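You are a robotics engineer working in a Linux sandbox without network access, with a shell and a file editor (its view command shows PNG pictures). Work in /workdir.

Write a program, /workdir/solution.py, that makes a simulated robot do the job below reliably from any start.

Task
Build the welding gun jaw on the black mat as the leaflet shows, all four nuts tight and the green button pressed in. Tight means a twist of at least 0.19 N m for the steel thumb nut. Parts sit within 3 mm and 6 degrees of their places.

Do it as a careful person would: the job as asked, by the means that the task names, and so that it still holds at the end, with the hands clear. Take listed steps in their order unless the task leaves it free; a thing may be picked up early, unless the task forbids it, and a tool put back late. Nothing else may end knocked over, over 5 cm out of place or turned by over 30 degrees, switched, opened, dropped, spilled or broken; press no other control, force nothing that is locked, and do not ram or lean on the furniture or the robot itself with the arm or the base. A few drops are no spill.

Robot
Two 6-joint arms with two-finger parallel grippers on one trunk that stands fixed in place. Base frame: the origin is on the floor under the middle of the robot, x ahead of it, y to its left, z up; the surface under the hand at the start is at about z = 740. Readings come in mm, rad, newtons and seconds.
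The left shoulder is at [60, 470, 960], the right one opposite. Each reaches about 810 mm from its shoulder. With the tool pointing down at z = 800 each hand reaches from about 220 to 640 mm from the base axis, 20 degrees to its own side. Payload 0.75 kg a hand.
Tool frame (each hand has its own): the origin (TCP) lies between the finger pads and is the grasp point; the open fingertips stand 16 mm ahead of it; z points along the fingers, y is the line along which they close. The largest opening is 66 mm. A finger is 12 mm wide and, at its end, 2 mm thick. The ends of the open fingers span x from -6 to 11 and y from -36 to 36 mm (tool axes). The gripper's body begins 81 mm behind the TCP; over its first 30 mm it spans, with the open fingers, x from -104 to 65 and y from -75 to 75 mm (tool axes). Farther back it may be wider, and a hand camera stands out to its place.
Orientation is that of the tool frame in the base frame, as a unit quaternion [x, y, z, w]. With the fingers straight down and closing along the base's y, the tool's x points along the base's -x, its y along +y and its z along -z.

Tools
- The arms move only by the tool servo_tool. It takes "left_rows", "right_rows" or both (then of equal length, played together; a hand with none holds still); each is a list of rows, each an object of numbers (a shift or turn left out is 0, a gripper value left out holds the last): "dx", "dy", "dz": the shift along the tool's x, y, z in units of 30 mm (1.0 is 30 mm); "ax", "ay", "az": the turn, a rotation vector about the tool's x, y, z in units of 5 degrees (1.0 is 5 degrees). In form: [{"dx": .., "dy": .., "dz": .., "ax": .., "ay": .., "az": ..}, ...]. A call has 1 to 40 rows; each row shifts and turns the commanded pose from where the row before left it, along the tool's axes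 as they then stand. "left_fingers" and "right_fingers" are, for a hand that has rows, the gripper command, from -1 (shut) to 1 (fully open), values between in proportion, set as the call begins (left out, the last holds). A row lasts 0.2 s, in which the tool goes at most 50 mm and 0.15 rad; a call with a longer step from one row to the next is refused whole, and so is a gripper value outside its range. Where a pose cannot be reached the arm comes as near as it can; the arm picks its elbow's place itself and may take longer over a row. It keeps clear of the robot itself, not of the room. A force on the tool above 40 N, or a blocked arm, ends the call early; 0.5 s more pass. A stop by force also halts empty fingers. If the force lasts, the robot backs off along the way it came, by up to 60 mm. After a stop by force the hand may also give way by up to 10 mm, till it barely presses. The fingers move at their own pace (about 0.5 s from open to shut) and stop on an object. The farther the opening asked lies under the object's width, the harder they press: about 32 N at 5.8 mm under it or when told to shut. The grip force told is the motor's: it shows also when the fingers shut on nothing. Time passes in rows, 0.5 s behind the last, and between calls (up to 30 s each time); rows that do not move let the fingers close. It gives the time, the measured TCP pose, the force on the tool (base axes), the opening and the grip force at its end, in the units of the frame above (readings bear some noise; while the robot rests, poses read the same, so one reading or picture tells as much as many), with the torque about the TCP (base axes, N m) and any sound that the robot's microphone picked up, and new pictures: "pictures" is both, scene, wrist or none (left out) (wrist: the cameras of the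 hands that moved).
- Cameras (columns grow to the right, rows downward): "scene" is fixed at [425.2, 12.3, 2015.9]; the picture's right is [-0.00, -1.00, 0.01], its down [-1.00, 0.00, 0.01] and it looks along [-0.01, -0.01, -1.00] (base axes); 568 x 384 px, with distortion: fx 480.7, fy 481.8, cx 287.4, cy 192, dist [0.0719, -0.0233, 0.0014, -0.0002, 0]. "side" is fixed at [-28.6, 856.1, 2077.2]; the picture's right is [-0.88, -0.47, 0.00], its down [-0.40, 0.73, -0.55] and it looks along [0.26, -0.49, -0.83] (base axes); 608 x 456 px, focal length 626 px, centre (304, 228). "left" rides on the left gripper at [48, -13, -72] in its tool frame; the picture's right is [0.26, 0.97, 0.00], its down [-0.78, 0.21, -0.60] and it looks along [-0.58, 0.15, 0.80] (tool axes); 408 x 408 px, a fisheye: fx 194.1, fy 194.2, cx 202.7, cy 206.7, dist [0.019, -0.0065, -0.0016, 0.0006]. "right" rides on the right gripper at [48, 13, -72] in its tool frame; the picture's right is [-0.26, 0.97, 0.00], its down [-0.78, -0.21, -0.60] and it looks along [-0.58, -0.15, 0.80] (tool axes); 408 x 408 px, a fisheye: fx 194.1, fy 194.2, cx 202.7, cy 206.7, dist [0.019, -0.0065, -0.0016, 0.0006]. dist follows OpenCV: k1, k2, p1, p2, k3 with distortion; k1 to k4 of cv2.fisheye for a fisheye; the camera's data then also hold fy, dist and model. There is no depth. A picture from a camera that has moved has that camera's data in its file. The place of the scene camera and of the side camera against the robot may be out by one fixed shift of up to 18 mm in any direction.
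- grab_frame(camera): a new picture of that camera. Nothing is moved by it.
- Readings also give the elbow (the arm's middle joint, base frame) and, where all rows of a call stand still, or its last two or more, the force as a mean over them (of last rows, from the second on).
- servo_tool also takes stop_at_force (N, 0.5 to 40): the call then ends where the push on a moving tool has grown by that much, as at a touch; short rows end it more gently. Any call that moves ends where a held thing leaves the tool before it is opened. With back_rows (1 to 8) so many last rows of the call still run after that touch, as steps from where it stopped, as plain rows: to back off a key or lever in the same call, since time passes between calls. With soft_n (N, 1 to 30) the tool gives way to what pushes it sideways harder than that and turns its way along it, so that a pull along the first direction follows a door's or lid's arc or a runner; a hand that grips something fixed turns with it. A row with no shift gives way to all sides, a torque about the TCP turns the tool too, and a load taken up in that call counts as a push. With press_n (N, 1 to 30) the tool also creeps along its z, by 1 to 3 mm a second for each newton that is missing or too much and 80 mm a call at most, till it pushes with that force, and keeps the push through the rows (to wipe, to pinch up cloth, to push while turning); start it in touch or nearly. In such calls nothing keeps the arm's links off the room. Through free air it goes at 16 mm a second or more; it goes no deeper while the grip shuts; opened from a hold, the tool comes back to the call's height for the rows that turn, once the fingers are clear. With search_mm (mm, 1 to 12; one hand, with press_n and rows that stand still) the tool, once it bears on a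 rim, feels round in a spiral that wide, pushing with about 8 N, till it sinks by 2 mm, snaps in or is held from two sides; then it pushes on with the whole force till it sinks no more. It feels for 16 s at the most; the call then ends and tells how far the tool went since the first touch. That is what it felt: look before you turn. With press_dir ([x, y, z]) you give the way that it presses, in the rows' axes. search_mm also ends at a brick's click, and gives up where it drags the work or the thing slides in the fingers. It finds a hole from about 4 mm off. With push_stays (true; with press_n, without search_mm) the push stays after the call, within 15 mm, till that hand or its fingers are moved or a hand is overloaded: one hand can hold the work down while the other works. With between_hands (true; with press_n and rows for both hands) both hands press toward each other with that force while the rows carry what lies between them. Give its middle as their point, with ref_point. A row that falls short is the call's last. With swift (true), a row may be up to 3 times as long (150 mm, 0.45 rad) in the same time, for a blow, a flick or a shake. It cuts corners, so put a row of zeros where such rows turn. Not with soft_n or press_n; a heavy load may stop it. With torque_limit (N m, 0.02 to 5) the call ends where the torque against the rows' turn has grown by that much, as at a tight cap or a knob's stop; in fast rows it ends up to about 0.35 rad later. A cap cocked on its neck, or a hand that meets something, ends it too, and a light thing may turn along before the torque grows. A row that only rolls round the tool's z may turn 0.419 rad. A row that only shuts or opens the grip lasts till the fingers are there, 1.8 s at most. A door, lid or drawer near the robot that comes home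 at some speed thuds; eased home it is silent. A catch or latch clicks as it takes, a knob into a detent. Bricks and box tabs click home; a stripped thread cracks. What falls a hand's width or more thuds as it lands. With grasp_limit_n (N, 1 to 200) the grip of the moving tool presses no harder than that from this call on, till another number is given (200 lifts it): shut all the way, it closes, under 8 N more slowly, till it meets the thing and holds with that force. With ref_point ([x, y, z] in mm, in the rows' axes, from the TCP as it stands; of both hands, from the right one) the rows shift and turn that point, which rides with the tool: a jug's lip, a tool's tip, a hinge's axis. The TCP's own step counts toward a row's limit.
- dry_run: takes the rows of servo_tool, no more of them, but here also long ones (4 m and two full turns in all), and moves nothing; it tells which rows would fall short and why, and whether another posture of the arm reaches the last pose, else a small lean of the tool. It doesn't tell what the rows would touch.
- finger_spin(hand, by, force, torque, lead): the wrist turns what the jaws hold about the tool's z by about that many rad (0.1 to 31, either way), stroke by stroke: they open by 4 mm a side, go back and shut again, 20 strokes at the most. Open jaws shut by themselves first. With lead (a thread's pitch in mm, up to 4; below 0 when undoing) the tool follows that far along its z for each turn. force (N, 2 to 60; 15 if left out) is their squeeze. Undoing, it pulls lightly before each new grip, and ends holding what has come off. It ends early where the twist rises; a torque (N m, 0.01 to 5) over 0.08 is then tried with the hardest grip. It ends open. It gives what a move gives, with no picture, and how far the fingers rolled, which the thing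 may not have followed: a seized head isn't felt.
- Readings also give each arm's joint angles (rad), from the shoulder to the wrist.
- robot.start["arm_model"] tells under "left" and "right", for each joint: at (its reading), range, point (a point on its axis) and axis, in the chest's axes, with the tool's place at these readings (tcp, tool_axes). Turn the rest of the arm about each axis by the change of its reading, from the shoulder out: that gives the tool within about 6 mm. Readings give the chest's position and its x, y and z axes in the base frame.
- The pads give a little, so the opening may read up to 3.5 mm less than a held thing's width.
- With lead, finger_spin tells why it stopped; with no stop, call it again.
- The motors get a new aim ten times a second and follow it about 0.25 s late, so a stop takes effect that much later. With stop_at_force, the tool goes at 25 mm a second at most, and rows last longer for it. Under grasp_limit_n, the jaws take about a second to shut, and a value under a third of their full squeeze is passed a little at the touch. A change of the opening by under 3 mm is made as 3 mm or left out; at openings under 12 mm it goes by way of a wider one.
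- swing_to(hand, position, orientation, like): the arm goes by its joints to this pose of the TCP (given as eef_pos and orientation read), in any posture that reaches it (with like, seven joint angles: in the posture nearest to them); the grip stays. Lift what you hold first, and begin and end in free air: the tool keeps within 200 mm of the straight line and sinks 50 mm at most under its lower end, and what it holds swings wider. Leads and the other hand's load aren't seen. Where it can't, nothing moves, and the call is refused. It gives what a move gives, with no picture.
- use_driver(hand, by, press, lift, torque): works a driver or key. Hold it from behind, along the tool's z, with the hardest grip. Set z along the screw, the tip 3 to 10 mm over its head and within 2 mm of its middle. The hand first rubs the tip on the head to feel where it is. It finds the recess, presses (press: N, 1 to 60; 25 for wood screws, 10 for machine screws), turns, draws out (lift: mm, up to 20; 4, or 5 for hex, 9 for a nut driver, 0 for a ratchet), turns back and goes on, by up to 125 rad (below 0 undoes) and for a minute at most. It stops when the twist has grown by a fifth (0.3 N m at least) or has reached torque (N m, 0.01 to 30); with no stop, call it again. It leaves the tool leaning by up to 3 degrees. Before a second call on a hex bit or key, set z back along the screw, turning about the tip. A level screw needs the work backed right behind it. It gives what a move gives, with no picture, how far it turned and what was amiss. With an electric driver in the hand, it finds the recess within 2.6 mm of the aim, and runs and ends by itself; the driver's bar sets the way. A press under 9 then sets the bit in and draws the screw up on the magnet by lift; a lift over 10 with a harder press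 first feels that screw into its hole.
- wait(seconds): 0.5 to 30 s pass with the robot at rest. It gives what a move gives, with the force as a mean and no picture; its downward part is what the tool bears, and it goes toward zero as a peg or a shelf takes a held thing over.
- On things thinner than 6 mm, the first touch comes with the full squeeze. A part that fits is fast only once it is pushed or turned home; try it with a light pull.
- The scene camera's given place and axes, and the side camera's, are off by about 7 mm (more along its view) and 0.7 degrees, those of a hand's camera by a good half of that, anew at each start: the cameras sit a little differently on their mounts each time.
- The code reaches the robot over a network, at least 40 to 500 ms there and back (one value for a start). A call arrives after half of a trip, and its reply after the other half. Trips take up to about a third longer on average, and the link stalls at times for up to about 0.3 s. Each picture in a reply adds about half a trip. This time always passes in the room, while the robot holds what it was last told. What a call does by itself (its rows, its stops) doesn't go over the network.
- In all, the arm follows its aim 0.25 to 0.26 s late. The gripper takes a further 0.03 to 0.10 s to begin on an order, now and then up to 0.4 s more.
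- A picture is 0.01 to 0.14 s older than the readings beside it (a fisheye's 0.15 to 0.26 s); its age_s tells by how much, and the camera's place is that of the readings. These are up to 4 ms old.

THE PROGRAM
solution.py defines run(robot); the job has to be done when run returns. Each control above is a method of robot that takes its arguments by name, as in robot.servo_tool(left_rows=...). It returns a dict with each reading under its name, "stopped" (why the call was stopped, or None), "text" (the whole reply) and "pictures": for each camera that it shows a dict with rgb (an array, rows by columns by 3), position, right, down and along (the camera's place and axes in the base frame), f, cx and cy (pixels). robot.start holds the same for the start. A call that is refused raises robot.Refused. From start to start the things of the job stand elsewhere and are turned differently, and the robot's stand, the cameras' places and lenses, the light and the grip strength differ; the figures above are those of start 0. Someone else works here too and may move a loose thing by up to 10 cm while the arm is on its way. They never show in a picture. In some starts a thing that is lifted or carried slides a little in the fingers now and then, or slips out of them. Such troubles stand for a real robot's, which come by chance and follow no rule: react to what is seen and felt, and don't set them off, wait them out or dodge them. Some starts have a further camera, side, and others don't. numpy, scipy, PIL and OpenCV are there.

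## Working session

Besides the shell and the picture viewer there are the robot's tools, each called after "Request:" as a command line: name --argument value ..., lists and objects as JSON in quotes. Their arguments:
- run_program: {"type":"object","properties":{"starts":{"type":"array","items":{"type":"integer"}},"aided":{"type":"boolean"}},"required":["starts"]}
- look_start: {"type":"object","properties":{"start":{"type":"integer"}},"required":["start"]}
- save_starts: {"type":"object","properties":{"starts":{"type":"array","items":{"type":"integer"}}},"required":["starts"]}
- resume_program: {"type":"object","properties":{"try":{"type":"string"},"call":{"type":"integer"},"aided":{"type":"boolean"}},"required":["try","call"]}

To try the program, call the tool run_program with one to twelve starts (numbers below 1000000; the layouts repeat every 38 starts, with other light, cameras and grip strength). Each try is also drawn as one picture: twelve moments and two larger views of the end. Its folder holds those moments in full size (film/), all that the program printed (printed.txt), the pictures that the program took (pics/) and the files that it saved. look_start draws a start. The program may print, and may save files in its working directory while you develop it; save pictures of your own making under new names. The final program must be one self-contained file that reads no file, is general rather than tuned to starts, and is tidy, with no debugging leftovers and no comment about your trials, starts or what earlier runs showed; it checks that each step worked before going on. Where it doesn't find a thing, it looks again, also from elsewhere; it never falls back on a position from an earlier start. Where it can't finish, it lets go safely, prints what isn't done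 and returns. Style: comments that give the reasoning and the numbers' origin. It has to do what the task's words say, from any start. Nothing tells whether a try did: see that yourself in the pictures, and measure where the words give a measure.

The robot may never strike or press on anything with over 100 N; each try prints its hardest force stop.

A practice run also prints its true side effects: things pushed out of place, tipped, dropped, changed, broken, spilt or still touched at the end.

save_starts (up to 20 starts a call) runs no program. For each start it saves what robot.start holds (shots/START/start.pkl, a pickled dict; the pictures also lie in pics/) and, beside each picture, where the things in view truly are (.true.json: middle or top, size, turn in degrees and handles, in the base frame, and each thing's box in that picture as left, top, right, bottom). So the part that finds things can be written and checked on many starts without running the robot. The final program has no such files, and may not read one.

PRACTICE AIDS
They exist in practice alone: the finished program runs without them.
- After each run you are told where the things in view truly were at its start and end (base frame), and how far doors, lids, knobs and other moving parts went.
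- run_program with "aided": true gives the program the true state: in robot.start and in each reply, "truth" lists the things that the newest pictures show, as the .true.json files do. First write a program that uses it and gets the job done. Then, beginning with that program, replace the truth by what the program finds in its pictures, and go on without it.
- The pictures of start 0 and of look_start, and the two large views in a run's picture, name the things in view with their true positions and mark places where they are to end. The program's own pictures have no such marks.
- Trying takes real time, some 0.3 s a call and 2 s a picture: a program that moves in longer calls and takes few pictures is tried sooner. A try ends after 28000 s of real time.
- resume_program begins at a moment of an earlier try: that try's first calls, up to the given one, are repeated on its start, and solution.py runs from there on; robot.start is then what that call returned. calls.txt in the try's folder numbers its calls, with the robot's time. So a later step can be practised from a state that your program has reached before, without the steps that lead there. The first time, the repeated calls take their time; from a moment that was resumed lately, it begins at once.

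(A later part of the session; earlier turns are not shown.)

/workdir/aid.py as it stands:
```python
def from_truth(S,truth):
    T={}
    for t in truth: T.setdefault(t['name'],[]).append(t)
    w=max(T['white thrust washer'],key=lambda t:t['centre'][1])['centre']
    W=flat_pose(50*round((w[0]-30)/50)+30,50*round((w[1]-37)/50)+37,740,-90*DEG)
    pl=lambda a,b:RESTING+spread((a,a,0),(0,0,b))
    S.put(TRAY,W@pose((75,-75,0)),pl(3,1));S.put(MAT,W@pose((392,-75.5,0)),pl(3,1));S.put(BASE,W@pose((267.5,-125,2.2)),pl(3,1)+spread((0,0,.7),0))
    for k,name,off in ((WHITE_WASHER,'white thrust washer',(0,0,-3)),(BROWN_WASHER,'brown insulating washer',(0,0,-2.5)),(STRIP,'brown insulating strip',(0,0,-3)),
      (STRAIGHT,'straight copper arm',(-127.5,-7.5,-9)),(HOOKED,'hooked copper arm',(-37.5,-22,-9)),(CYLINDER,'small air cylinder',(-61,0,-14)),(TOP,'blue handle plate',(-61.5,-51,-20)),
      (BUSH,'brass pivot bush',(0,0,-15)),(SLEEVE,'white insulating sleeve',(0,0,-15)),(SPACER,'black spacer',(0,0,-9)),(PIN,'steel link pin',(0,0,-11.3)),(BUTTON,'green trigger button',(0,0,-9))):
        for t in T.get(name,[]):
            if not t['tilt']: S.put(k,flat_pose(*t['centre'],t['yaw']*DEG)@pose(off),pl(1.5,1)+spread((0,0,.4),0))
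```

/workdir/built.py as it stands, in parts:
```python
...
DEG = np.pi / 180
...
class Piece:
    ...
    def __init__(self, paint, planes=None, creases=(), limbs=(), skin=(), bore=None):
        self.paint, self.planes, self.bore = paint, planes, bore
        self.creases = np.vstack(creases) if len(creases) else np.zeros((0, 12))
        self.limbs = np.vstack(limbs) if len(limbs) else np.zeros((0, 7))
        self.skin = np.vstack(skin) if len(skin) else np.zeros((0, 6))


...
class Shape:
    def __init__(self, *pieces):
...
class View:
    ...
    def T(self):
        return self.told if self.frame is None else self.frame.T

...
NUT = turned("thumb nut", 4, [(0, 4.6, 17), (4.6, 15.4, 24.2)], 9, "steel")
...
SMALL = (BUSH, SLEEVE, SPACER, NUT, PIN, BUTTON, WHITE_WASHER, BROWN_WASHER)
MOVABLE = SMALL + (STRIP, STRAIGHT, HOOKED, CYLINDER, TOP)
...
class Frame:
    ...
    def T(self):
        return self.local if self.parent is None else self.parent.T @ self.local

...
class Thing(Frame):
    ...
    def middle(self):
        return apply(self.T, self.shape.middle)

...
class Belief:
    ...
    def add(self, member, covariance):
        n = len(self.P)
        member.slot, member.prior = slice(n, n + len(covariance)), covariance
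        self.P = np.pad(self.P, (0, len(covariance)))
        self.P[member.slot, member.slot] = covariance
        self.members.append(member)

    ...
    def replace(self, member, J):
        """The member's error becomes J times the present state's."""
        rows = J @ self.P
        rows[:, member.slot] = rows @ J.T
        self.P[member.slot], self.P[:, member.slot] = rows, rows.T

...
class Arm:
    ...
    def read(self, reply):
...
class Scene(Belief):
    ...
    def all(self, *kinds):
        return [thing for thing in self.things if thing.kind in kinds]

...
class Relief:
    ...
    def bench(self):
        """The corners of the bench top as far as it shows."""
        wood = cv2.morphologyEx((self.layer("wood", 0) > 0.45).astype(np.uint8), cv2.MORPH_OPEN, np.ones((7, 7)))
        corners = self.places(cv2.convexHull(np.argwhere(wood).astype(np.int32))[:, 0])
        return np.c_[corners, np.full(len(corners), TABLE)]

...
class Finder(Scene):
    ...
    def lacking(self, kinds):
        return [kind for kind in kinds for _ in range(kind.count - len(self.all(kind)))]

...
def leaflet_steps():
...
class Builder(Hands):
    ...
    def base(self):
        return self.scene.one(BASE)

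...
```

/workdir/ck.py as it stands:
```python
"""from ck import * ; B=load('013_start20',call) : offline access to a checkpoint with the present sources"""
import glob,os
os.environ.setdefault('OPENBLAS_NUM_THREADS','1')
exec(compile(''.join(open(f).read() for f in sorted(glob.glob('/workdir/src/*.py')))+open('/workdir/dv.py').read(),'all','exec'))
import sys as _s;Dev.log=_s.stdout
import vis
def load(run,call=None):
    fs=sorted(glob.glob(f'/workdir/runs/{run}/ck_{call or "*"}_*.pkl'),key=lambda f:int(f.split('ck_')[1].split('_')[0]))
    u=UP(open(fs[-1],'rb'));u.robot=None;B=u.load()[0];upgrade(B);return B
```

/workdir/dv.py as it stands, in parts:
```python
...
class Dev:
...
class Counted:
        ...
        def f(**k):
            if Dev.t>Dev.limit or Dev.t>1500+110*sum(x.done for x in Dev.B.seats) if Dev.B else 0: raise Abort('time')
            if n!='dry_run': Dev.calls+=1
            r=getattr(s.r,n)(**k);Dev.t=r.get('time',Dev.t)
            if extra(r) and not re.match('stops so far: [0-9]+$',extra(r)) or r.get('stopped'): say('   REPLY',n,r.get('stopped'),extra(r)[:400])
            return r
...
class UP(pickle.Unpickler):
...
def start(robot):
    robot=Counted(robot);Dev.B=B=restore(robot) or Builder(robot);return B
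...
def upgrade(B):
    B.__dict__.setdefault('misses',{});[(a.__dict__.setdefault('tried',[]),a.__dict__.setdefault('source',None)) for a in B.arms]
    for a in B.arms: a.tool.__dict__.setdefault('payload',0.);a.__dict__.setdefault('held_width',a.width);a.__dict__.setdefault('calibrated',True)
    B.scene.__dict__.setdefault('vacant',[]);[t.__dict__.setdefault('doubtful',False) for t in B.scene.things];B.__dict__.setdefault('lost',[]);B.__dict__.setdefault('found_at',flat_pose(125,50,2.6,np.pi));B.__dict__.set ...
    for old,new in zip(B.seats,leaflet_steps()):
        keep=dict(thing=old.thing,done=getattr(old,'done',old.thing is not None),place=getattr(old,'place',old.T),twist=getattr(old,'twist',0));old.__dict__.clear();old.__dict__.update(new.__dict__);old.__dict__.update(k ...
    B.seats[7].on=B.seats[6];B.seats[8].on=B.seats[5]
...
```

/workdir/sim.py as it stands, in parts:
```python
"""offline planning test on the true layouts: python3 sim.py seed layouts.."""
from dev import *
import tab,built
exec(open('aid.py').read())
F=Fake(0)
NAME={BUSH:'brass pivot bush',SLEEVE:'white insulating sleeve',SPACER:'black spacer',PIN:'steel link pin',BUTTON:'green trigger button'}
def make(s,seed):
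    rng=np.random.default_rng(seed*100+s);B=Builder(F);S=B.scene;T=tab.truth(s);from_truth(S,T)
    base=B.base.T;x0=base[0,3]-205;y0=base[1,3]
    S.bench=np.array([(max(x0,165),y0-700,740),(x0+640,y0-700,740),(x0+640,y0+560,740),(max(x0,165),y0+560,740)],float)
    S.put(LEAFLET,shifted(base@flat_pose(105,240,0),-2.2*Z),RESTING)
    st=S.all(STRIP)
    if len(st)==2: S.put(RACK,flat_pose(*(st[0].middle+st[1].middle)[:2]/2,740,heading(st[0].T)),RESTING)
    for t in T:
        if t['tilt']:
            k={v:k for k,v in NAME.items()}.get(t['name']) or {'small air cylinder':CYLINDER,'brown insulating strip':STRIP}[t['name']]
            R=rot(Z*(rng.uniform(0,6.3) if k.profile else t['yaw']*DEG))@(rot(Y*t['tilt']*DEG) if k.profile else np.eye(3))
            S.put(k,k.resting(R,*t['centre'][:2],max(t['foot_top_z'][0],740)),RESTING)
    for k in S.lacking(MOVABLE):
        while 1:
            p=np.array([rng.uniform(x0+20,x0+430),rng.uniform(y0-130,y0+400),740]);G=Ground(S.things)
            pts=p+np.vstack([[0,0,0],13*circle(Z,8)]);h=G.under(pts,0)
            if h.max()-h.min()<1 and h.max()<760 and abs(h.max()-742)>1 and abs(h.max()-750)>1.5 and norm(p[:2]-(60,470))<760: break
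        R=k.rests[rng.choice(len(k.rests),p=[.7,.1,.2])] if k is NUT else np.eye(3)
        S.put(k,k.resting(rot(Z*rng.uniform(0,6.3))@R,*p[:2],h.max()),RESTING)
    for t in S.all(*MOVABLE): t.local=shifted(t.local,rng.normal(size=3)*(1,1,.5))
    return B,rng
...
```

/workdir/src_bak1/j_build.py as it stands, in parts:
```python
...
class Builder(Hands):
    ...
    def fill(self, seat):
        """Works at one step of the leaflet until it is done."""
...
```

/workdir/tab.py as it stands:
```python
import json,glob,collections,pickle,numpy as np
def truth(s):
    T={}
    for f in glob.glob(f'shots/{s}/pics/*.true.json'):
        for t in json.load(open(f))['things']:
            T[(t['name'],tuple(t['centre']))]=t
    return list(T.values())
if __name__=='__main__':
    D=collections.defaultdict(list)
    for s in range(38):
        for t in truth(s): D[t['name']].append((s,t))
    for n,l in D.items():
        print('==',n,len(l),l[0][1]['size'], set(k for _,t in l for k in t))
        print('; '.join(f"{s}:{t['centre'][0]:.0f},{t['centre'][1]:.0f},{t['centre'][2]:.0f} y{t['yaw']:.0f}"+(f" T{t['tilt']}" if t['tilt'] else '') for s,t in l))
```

```bash
cd /workdir; sed -i 's/p=\[.7,.1,.2\]/p=[.6,.1,.2,.1]/' sim.py; (python3 sim.py 1 $(seq 0 18) > s1.txt 2>&1 & python3 sim.py 1 $(seq 19 37) > s2.txt 2>&1; wait; cat s1.txt s2.txt); grep -n -B6 'track straight arm 0.00' runs/040_start*/log.txt | cut -c1-170
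```

```text
0 [474  19] 0bus:l45 3was:l45 4str:r38 slide-31,-51,-12 **NOSLIDE** 6arm:via 7was:via 11pin:via 17nut:via 18nut:arc38 19but:viag1.5 16s
1 [405  70] 6arm:via 15nut:via,via,l38 16nut:via,via,l38 18nut:via,l38 13s
2 [405  70] 1sle:via 2sle:l38 6arm:via 15nut:viag1.5 17nut:l38 18nut:l15g3 19but:via,l38 14s
3 [405 170] 4str:via 9cyl:via 12pla:via 17nut:arc97 7s
4 [489 -41] 0bus:via 3was:l45 4str:r38 slide-16,-111,-12 **NOSLIDE** 6arm:via 7was:via 10spa:via 11pin:via 14was:l45 16nut:via 17nut:via,r38 18nut:via,arc67 19but:via 19s
5 [455 120] 0bus:**NONE brass bush [515, 194, 749] y-2 t90** 4str:via 6arm:via 8str:via 9cyl:clear buttong3,via 12pla:via 16nut:**NONE thumb nut [633, 278, 752] y103 t90** 17nut:arc82 18nut:via,l38 23s
6 [455 170] 4str:via 8str:via 9cyl:via 12pla:via 15nut:via,**NONE thumb nut [666, 114, 747] y69 t0** 16nut:l38 17nut:**NONE thumb nut [673, 62, 747] y168 t0**,arc60 13s
7 [460 184] 4str:via slide-45,15,0 8str:via 9cyl:via 11pin:via,l38 12pla:viag1.5,via,via 16nut:via,l38 17nut:arc67 18nut:via 14s
8 [405 120] 6arm:via 9cyl:via 17nut:arc105 6s
9 [449 -77] 0bus:via 3was:l45 4str:r38 slide-56,-147,12 **NOSLIDE** 6arm:via 7was:via 10spa:via 11pin:via 14was:viag1.5 16nut:via,r38 17nut:via,via,r38 18nut:l38,arc97 19but:via 23s
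10 [405  70] 6arm:via 8str:r0g3 15nut:via,via,l38 12s
11 [460 200] 4str:via slide-45,30,0 8str:via 9cyl:via 12pla:**NONE handle plate [632, -267, 759] y171 t0** 17nut:arc75 9s
12 [505 220] 0bus:l38 4str:via 8str:via 9cyl:via 12pla:via 15nut:via,l38 17nut:arc45 18nut:via,l38 14s
13 [455 220] 2sle:via,l38 4str:via 8str:via 9cyl:via 12pla:via 15nut:via,l38 17nut:l52,arc97 16s
14 [455 170] 4str:via 8str:via 9cyl:via 12pla:via 15nut:via,l38 17nut:arc60 11s
15 [455 170] 4str:via 8str:via 9cyl:via 12pla:via 16nut:via,l38 17nut:l38,arc60 11s
16 [405 220] 4str:via 6arm:clear spacer 8str:via 9cyl:**NONE air cylinder [588, -67, 754] y94 t0** 12pla:via 16nut:via 19but:via,l38 14s
17 [455 170] 1sle:via 2sle:l38 4str:via 8str:via 9cyl:via 12pla:via 17nut:via,r38,arc60 16s
18 [405 120] 9cyl:via 16nut:via,l45 17nut:arc105 7s
19 [505 220] 0bus:l45 1sle:via 2sle:l38 4str:via 8str:via 9cyl:via 10spa:via 12pla:via 15nut:**NONE thumb nut [721, 162, 748] y-109 t180** 17nut:arc45 18nut:via,l38 22s
20 [355 120] 6arm:via 9cyl:via 17nut:arc97 7s
21 [455 120] 1sle:via 4str:via 6arm:via 9cyl:via 11pin:l38 12pla:via 15nut:l45 16nut:via,l38 17nut:arc82 19but:via 13s
22 [405 170] 0bus:via,l38 4str:via 6arm:via 9cyl:via 12pla:via 15nut:viag3,l38 17nut:arc97 14s
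23 [425 -50] slide-30,-120,0 6arm:via 7was:via 11pin:via 14was:l38 16nut:via,r38 17nut:clear nut,via,r38 18nut:viag1.5,via,r38,arc97 19but:via 25s
24 [425 -50] slide-30,-120,0 6arm:via 7was:via 10spa:r38 11pin:via 14was:viag1.5 15nut:**NONE thumb nut [655, 34, 747] y160 t0** 16nut:via,r38 17nut:via,r38 18nut:arc97 19but:via 21s
25 [405 170] 0bus:via 4str:via 5arm:clear nut 6arm:via 9cyl:via 12pla:via 17nut:arc97 10s
26 [405 170] 4str:via 8str:via 9cyl:via 12pla:via 15nut:via,l38 17nut:arc97 13s
27 [455 170] 0bus:l38 1sle:via 4str:via 8str:via 9cyl:via 12pla:via 15nut:l23g1.5 16nut:via,l38 17nut:arc60 15s
28 [405 120] 1sle:via 6arm:via 9cyl:via 17nut:via,l38,arc105 11s
29 [490 -86] 0bus:via 3was:via slide-15,-105,0 6arm:via 7was:via 10spa:viag3 12pla:via 13was:l38 14was:viag1.5 15nut:**NONE thumb nut [693, 79, 753] y104 t52** 16nut:via 17nut:via,via,r38 18nut:via,arc82 19but:**NONE green button [677, -99, 749] y174 t0** 30s
30 [405  20] 3was:via 6arm:via 11pin:via 16nut:r38 17nut:via,r38 18nut:l38,arc105 13s
31 [489 -76] 2sle:via 3was:via slide-16,-96,-12 6arm:via 7was:via 14was:viag1.5 15nut:via,r38 16nut:**NONE thumb nut [661, 78, 747] y45 t180** 17nut:via 18nut:via,r38,arc82 19but:via 22s
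32 [455 120] 0bus:via,l38 4str:r38 6arm:via 9cyl:via 12pla:via 15nut:**NONE thumb nut [664, 96, 751] y-145 t52** 17nut:via,l38,arc82 13s
33 [425 -50] slide-30,-120,0 6arm:via 7was:via 11pin:via 14was:l38 16nut:via 17nut:via 18nut:via,r38,arc97 19but:via 21s
34 [489  49] 0bus:via 3was:l45 4str:r38 slide-16,-21,-12 **NOSLIDE** 6arm:via 7was:l38 9cyl:r38g1.5 16nut:via 17nut:via,r38,arc120 18nut:l45,arc38 19but:viag1.5 17s
35 [405 170] 4str:via 8str:via 9cyl:via 12pla:via 15nut:via,via,l38 17nut:arc97 13s
36 [405  20] 0bus:via 2sle:l45 3was:via 6arm:via 11pin:via 18nut:arc105 19s
37 [405 220] 4str:via 8str:via 9cyl:via 10spa:l38 12pla:via 11s
runs/040_start14/log.txt-157-[133 439s]   RESULT [-0.06 -0.02 -0.02] z 8.0 tilt 0.6 base [453.09 173.26] -89.6
runs/040_start14/log.txt-158-[133 439s]     TRUE brown insulating strip [50.3  1.5 11. ] yaw -90.0 tilt 0 foot/top [ 8.7 14.7]
runs/040_start14/log.txt-159-[133 439s]   workplace False cpu1.5
runs/040_start14/log.txt-160-[133 439s] SEAT 5 straight arm
runs/040_start14/log.txt-161-[134 443s]    o76 l 0.94 s1.5 n9 F[ 3.93 -4.68 -1.08] w65.9 z849 cpu0.1
runs/040_start14/log.txt-162-[135 447s]    o77 l 0.91 s1.2 n8 F[-2.19  4.29  0.46] w65.9 z848 cpu0.1
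runs/040_start14/log.txt:163:[135 447s]    track straight arm 0.00
```

```bash
cd /workdir; ls -d runs/038_* runs/039_* | tr '\n' ' '; cat > t45.py <<'E'
from ck import *
import tab
runs=[os.path.basename(d) for d in sorted(glob.glob('runs/03[89]_*'))]
seen=set()
for run in runs[::-1]:
    s=int(run.split('start')[1])
    if s in seen or not glob.glob(f'runs/{run}/ck_*'): continue
    seen.add(s);B=load(run);b=B.base.T[:2,3]
    print(s,b.round(),'nuts',[(*(t.middle).round().astype(int).tolist(),round(np.arccos(t.T[2,2])/DEG)) for t in B.scene.all(NUT)],'far',[(t.kind.name.split()[1],*t.middle.round().astype(int).tolist()) for t in B.scene.all(*SMALL) if t.middle[0]>b[0]+110], 'bench',B.scene.bench[:,0].min().round(),B.scene.bench[:,1].min().round(),B.scene.bench[:,1].max().round())
E
python3 t45.py
```

```text
runs/038_start0 runs/038_start11 runs/038_start12 runs/038_start16 runs/038_start29 runs/038_start31 runs/038_start33 runs/038_start4 runs/038_start5 runs/038_start7 runs/038_start8 runs/038_start9 runs/039_start13 runs/039_start14 runs/039_start15 runs/039_start17 runs/039_start18 runs/039_start19 runs/039_start20 runs/039_start21 runs/039_start22 runs/039_start23 runs/039_start24 runs/039_start5 5 [406. 123.] nuts [(390, 491, 748, 0), (555, 452, 748, 1), (260, 486, 748, 1), (266, 270, 750, 2)] far [('washer', 561, 397, 768), ('washer', 558, 322, 768), ('bush', 518, 197, 748), ('nut', 555, 452, 748), ('washer', 555, 247, 768), ('button', 560, 53, 748), ('sleeve', 626, 390, 755)] bench 202.0 -660.0 702.0
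24 [459.  65.] nuts [(449, 239, 766, 1), (648, 100, 747, 1), (579, 123, 751, 40), (308, 287, 751, 179)] far [('washer', 591, 321, 768), ('washer', 590, 245, 768), ('bush', 669, 180, 754), ('washer', 588, 170, 767), ('nut', 648, 100, 747), ('button', 686, 350, 748), ('nut', 579, 123, 751)] bench 252.0 -660.0 650.0
23 [454.  71.] nuts [(334, 52, 748, 1), (401, 103, 748, 0), (302, 225, 752, 90)] far [('washer', 579, 264, 767), ('washer', 580, 340, 766), ('button', 677, 250, 748), ('washer', 579, 189, 768), ('sleeve', 589, 435, 754), ('spacer', 646, 365, 748)] bench 250.0 -660.0 652.0
22 [404. 178.] nuts [(293, 367, 747, 1), (243, 97, 747, 1), (613, 338, 748, 0), (297, 202, 746, 2)] far [('washer', 525, 448, 768), ('washer', 526, 373, 768), ('washer', 528, 298, 768), ('nut', 613, 338, 748), ('spacer', 606, 499, 747), ('sleeve', 546, 499, 754), ('button', 617, 391, 748), ('pin', 578, 223, 751), ('sleeve', 573, 429, 755)] bench 192.0 -638.0 738.0
21 [455. 123.] nuts [(279, 378, 766, 0), (432, 466, 748, 1), (486, 302, 766, 1), (465, 196, 753, 92)] far [('washer', 579, 316, 768), ('washer', 579, 391, 768), ('washer', 580, 241, 767), ('button', 630, 386, 748)] bench 250.0 -660.0 702.0
20 [359. 121.] nuts [(374, 298, 765, 1), (330, 482, 748, 0), (293, 143, 748, 0), (402, 191, 748, 1)] far [('washer', 485, 389, 769), ('washer', 485, 314, 767), ('washer', 485, 238, 768), ('pin', 617, 262, 752)] bench 156.0 -660.0 702.0
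19 [507. 219.] nuts [(376, 502, 748, 1), (474, -27, 751, 1), (326, 283, 752, 69), (697, 429, 747, 1)] far [('washer', 635, 487, 767), ('washer', 634, 411, 768), ('nut', 697, 429, 747), ('washer', 633, 336, 768), ('pin', 634, 283, 751)] bench 302.0 -598.0 738.0
18 [400. 119.] nuts [(319, 54, 748, 1), (377, 454, 748, 1), (564, 472, 747, 1), (225, 198, 748, 1)] far [('washer', 523, 388, 768), ('washer', 523, 313, 769), ('washer', 524, 238, 768), ('nut', 564, 472, 747), ('button', 594, 186, 747), ('sleeve', 561, 225, 773)] bench 192.0 -660.0 700.0
17 [455. 167.] nuts [(370, 231, 748, 0), (365, 302, 748, 1), (325, 488, 748, 1), (651, 379, 748, 0)] far [('washer', 581, 359, 768), ('washer', 582, 434, 768), ('washer', 581, 284, 767), ('nut', 651, 379, 748)] bench 252.0 -650.0 738.0
15 [457. 174.] nuts [(352, 489, 748, 180), (363, 388, 748, 179), (406, 18, 748, 2), (643, 385, 748, 0)] far [('washer', 581, 367, 769), ('washer', 582, 442, 768), ('washer', 582, 292, 768), ('sleeve', 634, 240, 754), ('nut', 643, 385, 748)] bench 252.0 -644.0 738.0
14 [455. 174.] nuts [(376, 82, 748, 179), (504, 502, 749, 2), (269, 389, 747, 0), (655, 303, 748, 1)] far [('washer', 577, 443, 769), ('washer', 578, 368, 769), ('washer', 580, 293, 768), ('nut', 655, 303, 748), ('sleeve', 650, 211, 754)] bench 250.0 -644.0 738.0
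13 [454. 214.] nuts [(386, 84, 748, 180), (401, 150, 748, 1), (506, 27, 751, 2), (263, 443, 748, 1)] far [('washer', 581, 481, 768), ('washer', 582, 405, 767), ('bush', 620, 103, 755), ('washer', 580, 330, 768), ('spacer', 643, 330, 748)] bench 246.0 -604.0 738.0
9 [512.  65.] nuts [(328, 221, 748, 0), (397, 389, 748, 1), (376, 141, 748, 0), (429, 287, 752, 89)] far [('washer', 641, 332, 767), ('washer', 640, 256, 768), ('bush', 671, 412, 755), ('washer', 638, 181, 768), ('sleeve', 721, 247, 754)] bench 302.0 -660.0 650.0
8 [402. 122.] nuts [(425, 495, 748, 1), (241, 86, 748, 0), (566, 445, 747, 0), (551, 189, 748, 1)] far [('washer', 524, 390, 768), ('washer', 525, 316, 769), ('washer', 526, 240, 767), ('nut', 566, 445, 747), ('nut', 551, 189, 748), ('bush', 597, 300, 754), ('pin', 641, 423, 751)] bench 192.0 -660.0 704.0
7 [506. 172.] nuts [(357, -91, 747, 179), (562, 549, 749, 0), (668, 504, 747, 0), (381, 60, 767, 2)] far [('washer', 632, 363, 768), ('washer', 633, 439, 768), ('washer', 632, 288, 768), ('nut', 668, 504, 747), ('button', 713, 398, 748)] bench 300.0 -646.0 738.0
4 [507.  69.] nuts [(439, 42, 748, 179), (531, 184, 766, 1), (390, 270, 749, 2), (597, 130, 748, 1)] far [('washer', 633, 261, 768), ('washer', 632, 337, 769), ('washer', 633, 186, 768), ('sleeve', 644, 417, 754), ('button', 703, 324, 748), ('spacer', 705, 240, 748)] bench 302.0 -660.0 650.0
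33 [409.  71.] nuts [(351, 34, 748, 1), (448, 138, 748, 1), (222, 182, 748, 180), (303, 312, 751, 91)] far [('washer', 568, 330, 768), ('washer', 563, 255, 768), ('washer', 558, 180, 768), ('pin', 631, 73, 751)] bench 204.0 -660.0 652.0
31 [507.  21.] nuts [(383, 268, 749, 2), (359, -128, 766, 2), (509, 120, 766, 1), (604, 92, 752, 93)] far [('washer', 631, 289, 769), ('washer', 631, 214, 768), ('washer', 632, 138, 767)] bench 302.0 -660.0 606.0
29 [510.  21.] nuts [(427, 117, 748, 1), (410, -26, 753, 91), (492, 235, 766, 1), (641, 352, 748, 1)] far [('washer', 634, 290, 768), ('washer', 635, 214, 767), ('button', 683, -98, 748), ('washer', 635, 139, 767), ('bush', 686, 347, 754), ('nut', 641, 352, 748), ('spacer', 691, 109, 748)] bench 304.0 -660.0 608.0
16 [405. 211.] nuts [(302, 544, 748, 2), (229, 301, 748, 1), (263, 494, 766, 0), (235, 202, 748, 1)] far [('washer', 533, 403, 768), ('washer', 534, 478, 768), ('washer', 532, 328, 768), ('sleeve', 627, 472, 754)] bench 194.0 -608.0 738.0
12 [510. 216.] nuts [(318, 314, 749, 1), (370, 150, 763, 2), (693, 227, 746, 179), (321, 507, 749, 2)] far [('washer', 623, 501, 769), ('nut', 693, 227, 746), ('washer', 622, 425, 768), ('sleeve', 695, 508, 755), ('button', 729, 353, 747), ('pin', 681, 285, 750)] bench 298.0 -604.0 738.0
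11 [500. 170.] nuts [(419, 351, 748, 2), (375, -10, 748, 1), (308, 361, 748, 1), (573, 237, 748, 1)] far [('washer', 625, 362, 769), ('washer', 624, 436, 769), ('washer', 625, 287, 768), ('button', 707, 483, 750), ('sleeve', 713, 421, 754)] bench 296.0 -646.0 738.0
0 [503.  68.] nuts [(449, 29, 748, 179), (636, 428, 747, 1), (728, 225, 747, 0), (712, 282, 747, 1)] far [('washer', 631, 336, 767), ('washer', 630, 260, 768), ('nut', 636, 428, 747), ('washer', 630, 185, 767), ('nut', 728, 225, 747), ('button', 670, 85, 748), ('sleeve', 720, 365, 754), ('pin', 660, 386, 751), ('nut', 712, 282, 747)] bench 298.0 -660.0 650.0
```

```bash
cd /workdir; python3 - <<'E'
s=open('sim.py').read()
s=s.replace("def make(s,seed):\n    rng=np.random.default_rng(seed*100+s);B=Builder(F);S=B.scene;T=tab.truth(s);from_truth(S,T)\n","""def real(s):
    fs=sorted(glob.glob(f'/workdir/runs/03[89]_start{s}/ck_*'))[-1:] or sorted(glob.glob(f'/workdir/runs/04[0-9]_start{s}/ck_*'),key=lambda f:int(f.split('ck_')[1].split('_')[0]))[:1]
    if not fs: return None
    u=UP(open(fs[0],'rb'));u.robot=None;B=u.load()[0];upgrade(B);B.seats=leaflet_steps();return B
def make(s,seed):
    rng=np.random.default_rng(seed*100+s);B=real(s) if seed%2==0 else None
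    if B:
        S=B.scene;x0=B.base.T[0,3]-205;y0=B.base.T[1,3];return fill(B,S,rng,x0,y0)
    B=Builder(F);S=B.scene;T=tab.truth(s);from_truth(S,T)
""")
s=s.replace("    for k in S.lacking(MOVABLE):\n","    return fill(B,S,rng,x0,y0)\ndef fill(B,S,rng,x0,y0):\n    for k in S.lacking(MOVABLE):\n")
s=s.replace("from dev import *\nimport tab,built\n","from ck import *\nimport tab\nfrom dev import Fake\nimport io;Dev.log=io.StringIO()\n")
open('sim.py','w').write(s)
E
cat dev.py | head -30; cat aid.py | head -30
```

```text
import glob,pickle,json,sys,time,os
os.environ.setdefault('OPENBLAS_NUM_THREADS','1')
def _load():
    src=''.join(open(f).read() for f in sorted(glob.glob('/workdir/src/*.py')))
    if not os.path.exists('/workdir/built.py') or open('/workdir/built.py').read()!=src: open('/workdir/built.py','w').write(src)
_load()
from built import *
import vis
np.set_printoptions(precision=2,suppress=True,linewidth=170)
def draw(v,S,things=None,s=2,col=(255,0,255),im=None):
    if im is None: im=cv2.resize(v.rgb,None,fx=s,fy=s,interpolation=cv2.INTER_CUBIC)
    for _,t,L in S.sightings(v,S.things if things is None else things,farthest=700,least=1):
        for p in v.pixels(L['points']):
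            cv2.circle(im,tuple(np.round(((p+.5)*s-.5)*4).astype(int)),2,col,-1,cv2.LINE_AA,2)
    return im
def rect(v,T,x0,x1,y0,y1,z=0,res=0.25,grid=10):
    a,b=np.meshgrid(np.arange(x0,x1,res),np.arange(y1,y0,-res))
    P=apply(T,np.stack([a,b,a*0+z],-1));m=v.pixels(P).astype(np.float32)
    im=cv2.remap(v.rgb,m,None,cv2.INTER_CUBIC)
    if grid:
        for x in range(int(np.ceil(x0/grid))*grid,int(x1),grid):
            for y in range(int(np.ceil(y0/grid))*grid,int(y1),grid):
                cv2.circle(im,(int(round((x-x0)/res)),int(round((y1-y)/res))),2 if x or y else 4,(0,255,0) if x%(5*grid) or y%(5*grid) else (255,0,0),-1)
    return im
class Fake:
    def __init__(s,n): s.start=pickle.load(open(f'/workdir/shots/{n}/start.pkl','rb')) if isinstance(n,int) else n
def survey_data(s):
    return pickle.load(open(sorted(glob.glob(f'/workdir/runs/*_start{s}/survey.pkl'))[0],'rb'))
def replay(s):
    d=survey_data(s);S=Scene();F=Fake(d['start']);arms={h:Arm(F,S,h) for h in('left','right')}
def from_truth(S,truth):
    T={}
    for t in truth: T.setdefault(t['name'],[]).append(t)
    w=max(T['white thrust washer'],key=lambda t:t['centre'][1])['centre']
    W=flat_pose(50*round((w[0]-30)/50)+30,50*round((w[1]-37)/50)+37,740,-90*DEG)
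    pl=lambda a,b:RESTING+spread((a,a,0),(0,0,b))
    S.put(TRAY,W@pose((75,-75,0)),pl(3,1));S.put(MAT,W@pose((392,-75.5,0)),pl(3,1));S.put(BASE,W@pose((267.5,-125,2.2)),pl(3,1)+spread((0,0,.7),0))
    for k,name,off in ((WHITE_WASHER,'white thrust washer',(0,0,-3)),(BROWN_WASHER,'brown insulating washer',(0,0,-2.5)),(STRIP,'brown insulating strip',(0,0,-3)),
      (STRAIGHT,'straight copper arm',(-127.5,-7.5,-9)),(HOOKED,'hooked copper arm',(-37.5,-22,-9)),(CYLINDER,'small air cylinder',(-61,0,-14)),(TOP,'blue handle plate',(-61.5,-51,-20)),
      (BUSH,'brass pivot bush',(0,0,-15)),(SLEEVE,'white insulating sleeve',(0,0,-15)),(SPACER,'black spacer',(0,0,-9)),(PIN,'steel link pin',(0,0,-11.3)),(BUTTON,'green trigger button',(0,0,-9))):
        for t in T.get(name,[]):
            if not t['tilt']: S.put(k,flat_pose(*t['centre'],t['yaw']*DEG)@pose(off),pl(1.5,1)+spread((0,0,.4),0))
```

```bash
cd /workdir; python3 - <<'E'
s=open('sim.py').read()
s=s.replace("from dev import Fake\n","class Fake:\n    def __init__(s,n): s.start=pickle.load(open(f'/workdir/shots/{n}/start.pkl','rb'))\n")
open('sim.py','w').write(s)
E
R="0 2 4 5 7 8 9 11 12 13 14 15 16"; R2="17 18 19 20 21 22 23 24 29 30 31 33"; (python3 sim.py 2 $R > s1.txt 2>&1 & python3 sim.py 2 $R2 > s2.txt 2>&1; wait; cat s1.txt s2.txt)
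```

```text
0 [487   2] 0bus:via,r37 3was:l45g1.5 4str:r37 slide-17,-66,-12 **NOSLIDE** 6arm:via 7was:via 10spa:l45 11pin:via 15nut:via,r37,arc97 16nut:l45g3 17nut:via 18nut:l38,arc38 19but:viag1.5 25s
2 [405  70] 1sle:via 2sle:l38 6arm:via 16nut:via,r37 13s
4 [491 -42] 0bus:via 3was:l45g1.5 4str:r37 slide-16,-111,-12 **NOSLIDE** 6arm:clear nut,via 7was:via 10spa:via 11pin:via 14was:l53 15nut:via,r37 16nut:via 17nut:via 18nut:via,arc67 19but:via 22s
5 [406 123] 0bus:via,l38 4str:r22g3 8str:via 9cyl:**NONE air cylinder [314, -238, 753] y-179 t90** 17nut:arc105 19but:**NONE green button [560, 52, 748] y-0 t1** 15s
7 [450 175] 4str:via slide-56,3,12 5arm:clear nut 8str:via 9cyl:via 11pin:via,l38 12pla:**NONE handle plate [720, -282, 759] y143 t0** 15nut:via,via,l37 17nut:arc67 14s
8 [402 122] 6arm:via 9cyl:via 17nut:arc105 19but:via,l38 8s
9 [454 -81] 0bus:via 2sle:l38 3was:viag1.5,r22g1.5 4str:r37 slide-58,-146,12 **NOSLIDE** 6arm:via 7was:via 10spa:l45 11pin:via 14was:viag1.5 16nut:via 17nut:via,r37 18nut:via,arc97 19but:via 27s
11 [455 200] 4str:via slide-45,30,0 8str:via 9cyl:via 12pla:**NONE handle plate [627, -266, 758] y171 t0** 17nut:arc82 9s
12 [510 216] 0bus:via,l37 4str:via 5arm:clear nut 6arm:l22g3 8str:via 9cyl:via 12pla:via 15nut:viag3 16nut:via,l37 17nut:arc38 19s
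13 [454 214] 2sle:via,l37 4str:via 6arm:clear nut 8str:via 9cyl:via 12pla:**NONE handle plate [590, -259, 759] y-41 t0** 16nut:via 17nut:l37,arc105 15s
14 [455 174] 0bus:l53 4str:via 6arm:via 8str:via 9cyl:via 12pla:via 15nut:via,l37 17nut:arc60 19but:via,l38 15s
15 [457 174] 4str:via 8str:via 9cyl:via 12pla:via,via 17nut:via,r37,arc60 18nut:via,l37 12s
16 [405 211] 4str:via 6arm:clear nut,clear spacer 8str:via 9cyl:**NONE air cylinder [584, -80, 754] y94 t0** 12pla:**NONE handle plate [555, -280, 759] y-120 t0** 19but:via,l38 16s
17 [455 167] 1sle:via 2sle:l37 4str:via 8str:via 9cyl:via 12pla:via 17nut:arc52 18s
18 [400 119] 6arm:via 9cyl:via 17nut:arc105 5s
19 [507 219] 0bus:l45 1sle:via 2sle:l37 4str:via 6arm:l22g1.5 8str:via 9cyl:via 10spa:l37 12pla:via 17nut:arc45 17s
20 [359 121] 6arm:via 9cyl:via 19but:via,l38 10s
21 [455 123] 1sle:via,l38 4str:via 5arm:**NONE link pin [373, -17, 747] y0 t0** 6arm:clear nut,via 9cyl:via 12pla:via 15nut:viag3,l37 17nut:arc82 22s
22 [404 178] 0bus:l38 4str:via 6arm:via 9cyl:via 12pla:via 17nut:arc105 9s
23 [454  71] 6arm:clear nutg3,via 9cyl:via,l45 11pin:via 17nut:**NONE thumb nut [630, 159, 752] y113 t90**,arc105 18nut:via,l38,arc105 14s
24 [428 -55] 0bus:l37 3was:l37 slide-31,-120,0 6arm:**NONE thumb nut [308, 288, 752] y-180 t179**,viag1.5 7was:via 10spa:l37 11pin:via 14was:l45 15nut:l22g3 16nut:via 17nut:via 18nut:l37,arc97 19but:via 24s
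29 [495 -84] 0bus:via 3was:via slide-15,-105,0 6arm:viag1.5,viag1.5 7was:via 10spa:**NONE black spacer [691, 110, 748] y-0 t0** 12pla:via 13was:l38 14was:viag1.5 15nut:via,r37 16nut:via 17nut:via 18nut:via,arc75 19but:**NONE green button [682, -98, 748] y-0 t0** 24s
30 [406  18] 3was:via 6arm:clear nut,via 7was:l38 11pin:via 18nut:arc105 9s
31 [490 -75] 2sle:via 3was:via,via,via slide-16,-96,-12 5arm:clear nut 6arm:**NONE hooked arm [373, 187, 748] y-89 t0** 7was:via 9cyl:**NONE air cylinder [484, -426, 755] y-90 t90** 14was:viag1.5 16nut:**NONE thumb nut [604, 92, 752] y-96 t93** 17nut:via 18nut:via,arc82 19but:via 26s
33 [409  71] 6arm:via 9cyl:r37 11pin:l38 17nut:via,r37 18nut:l37 8s
```

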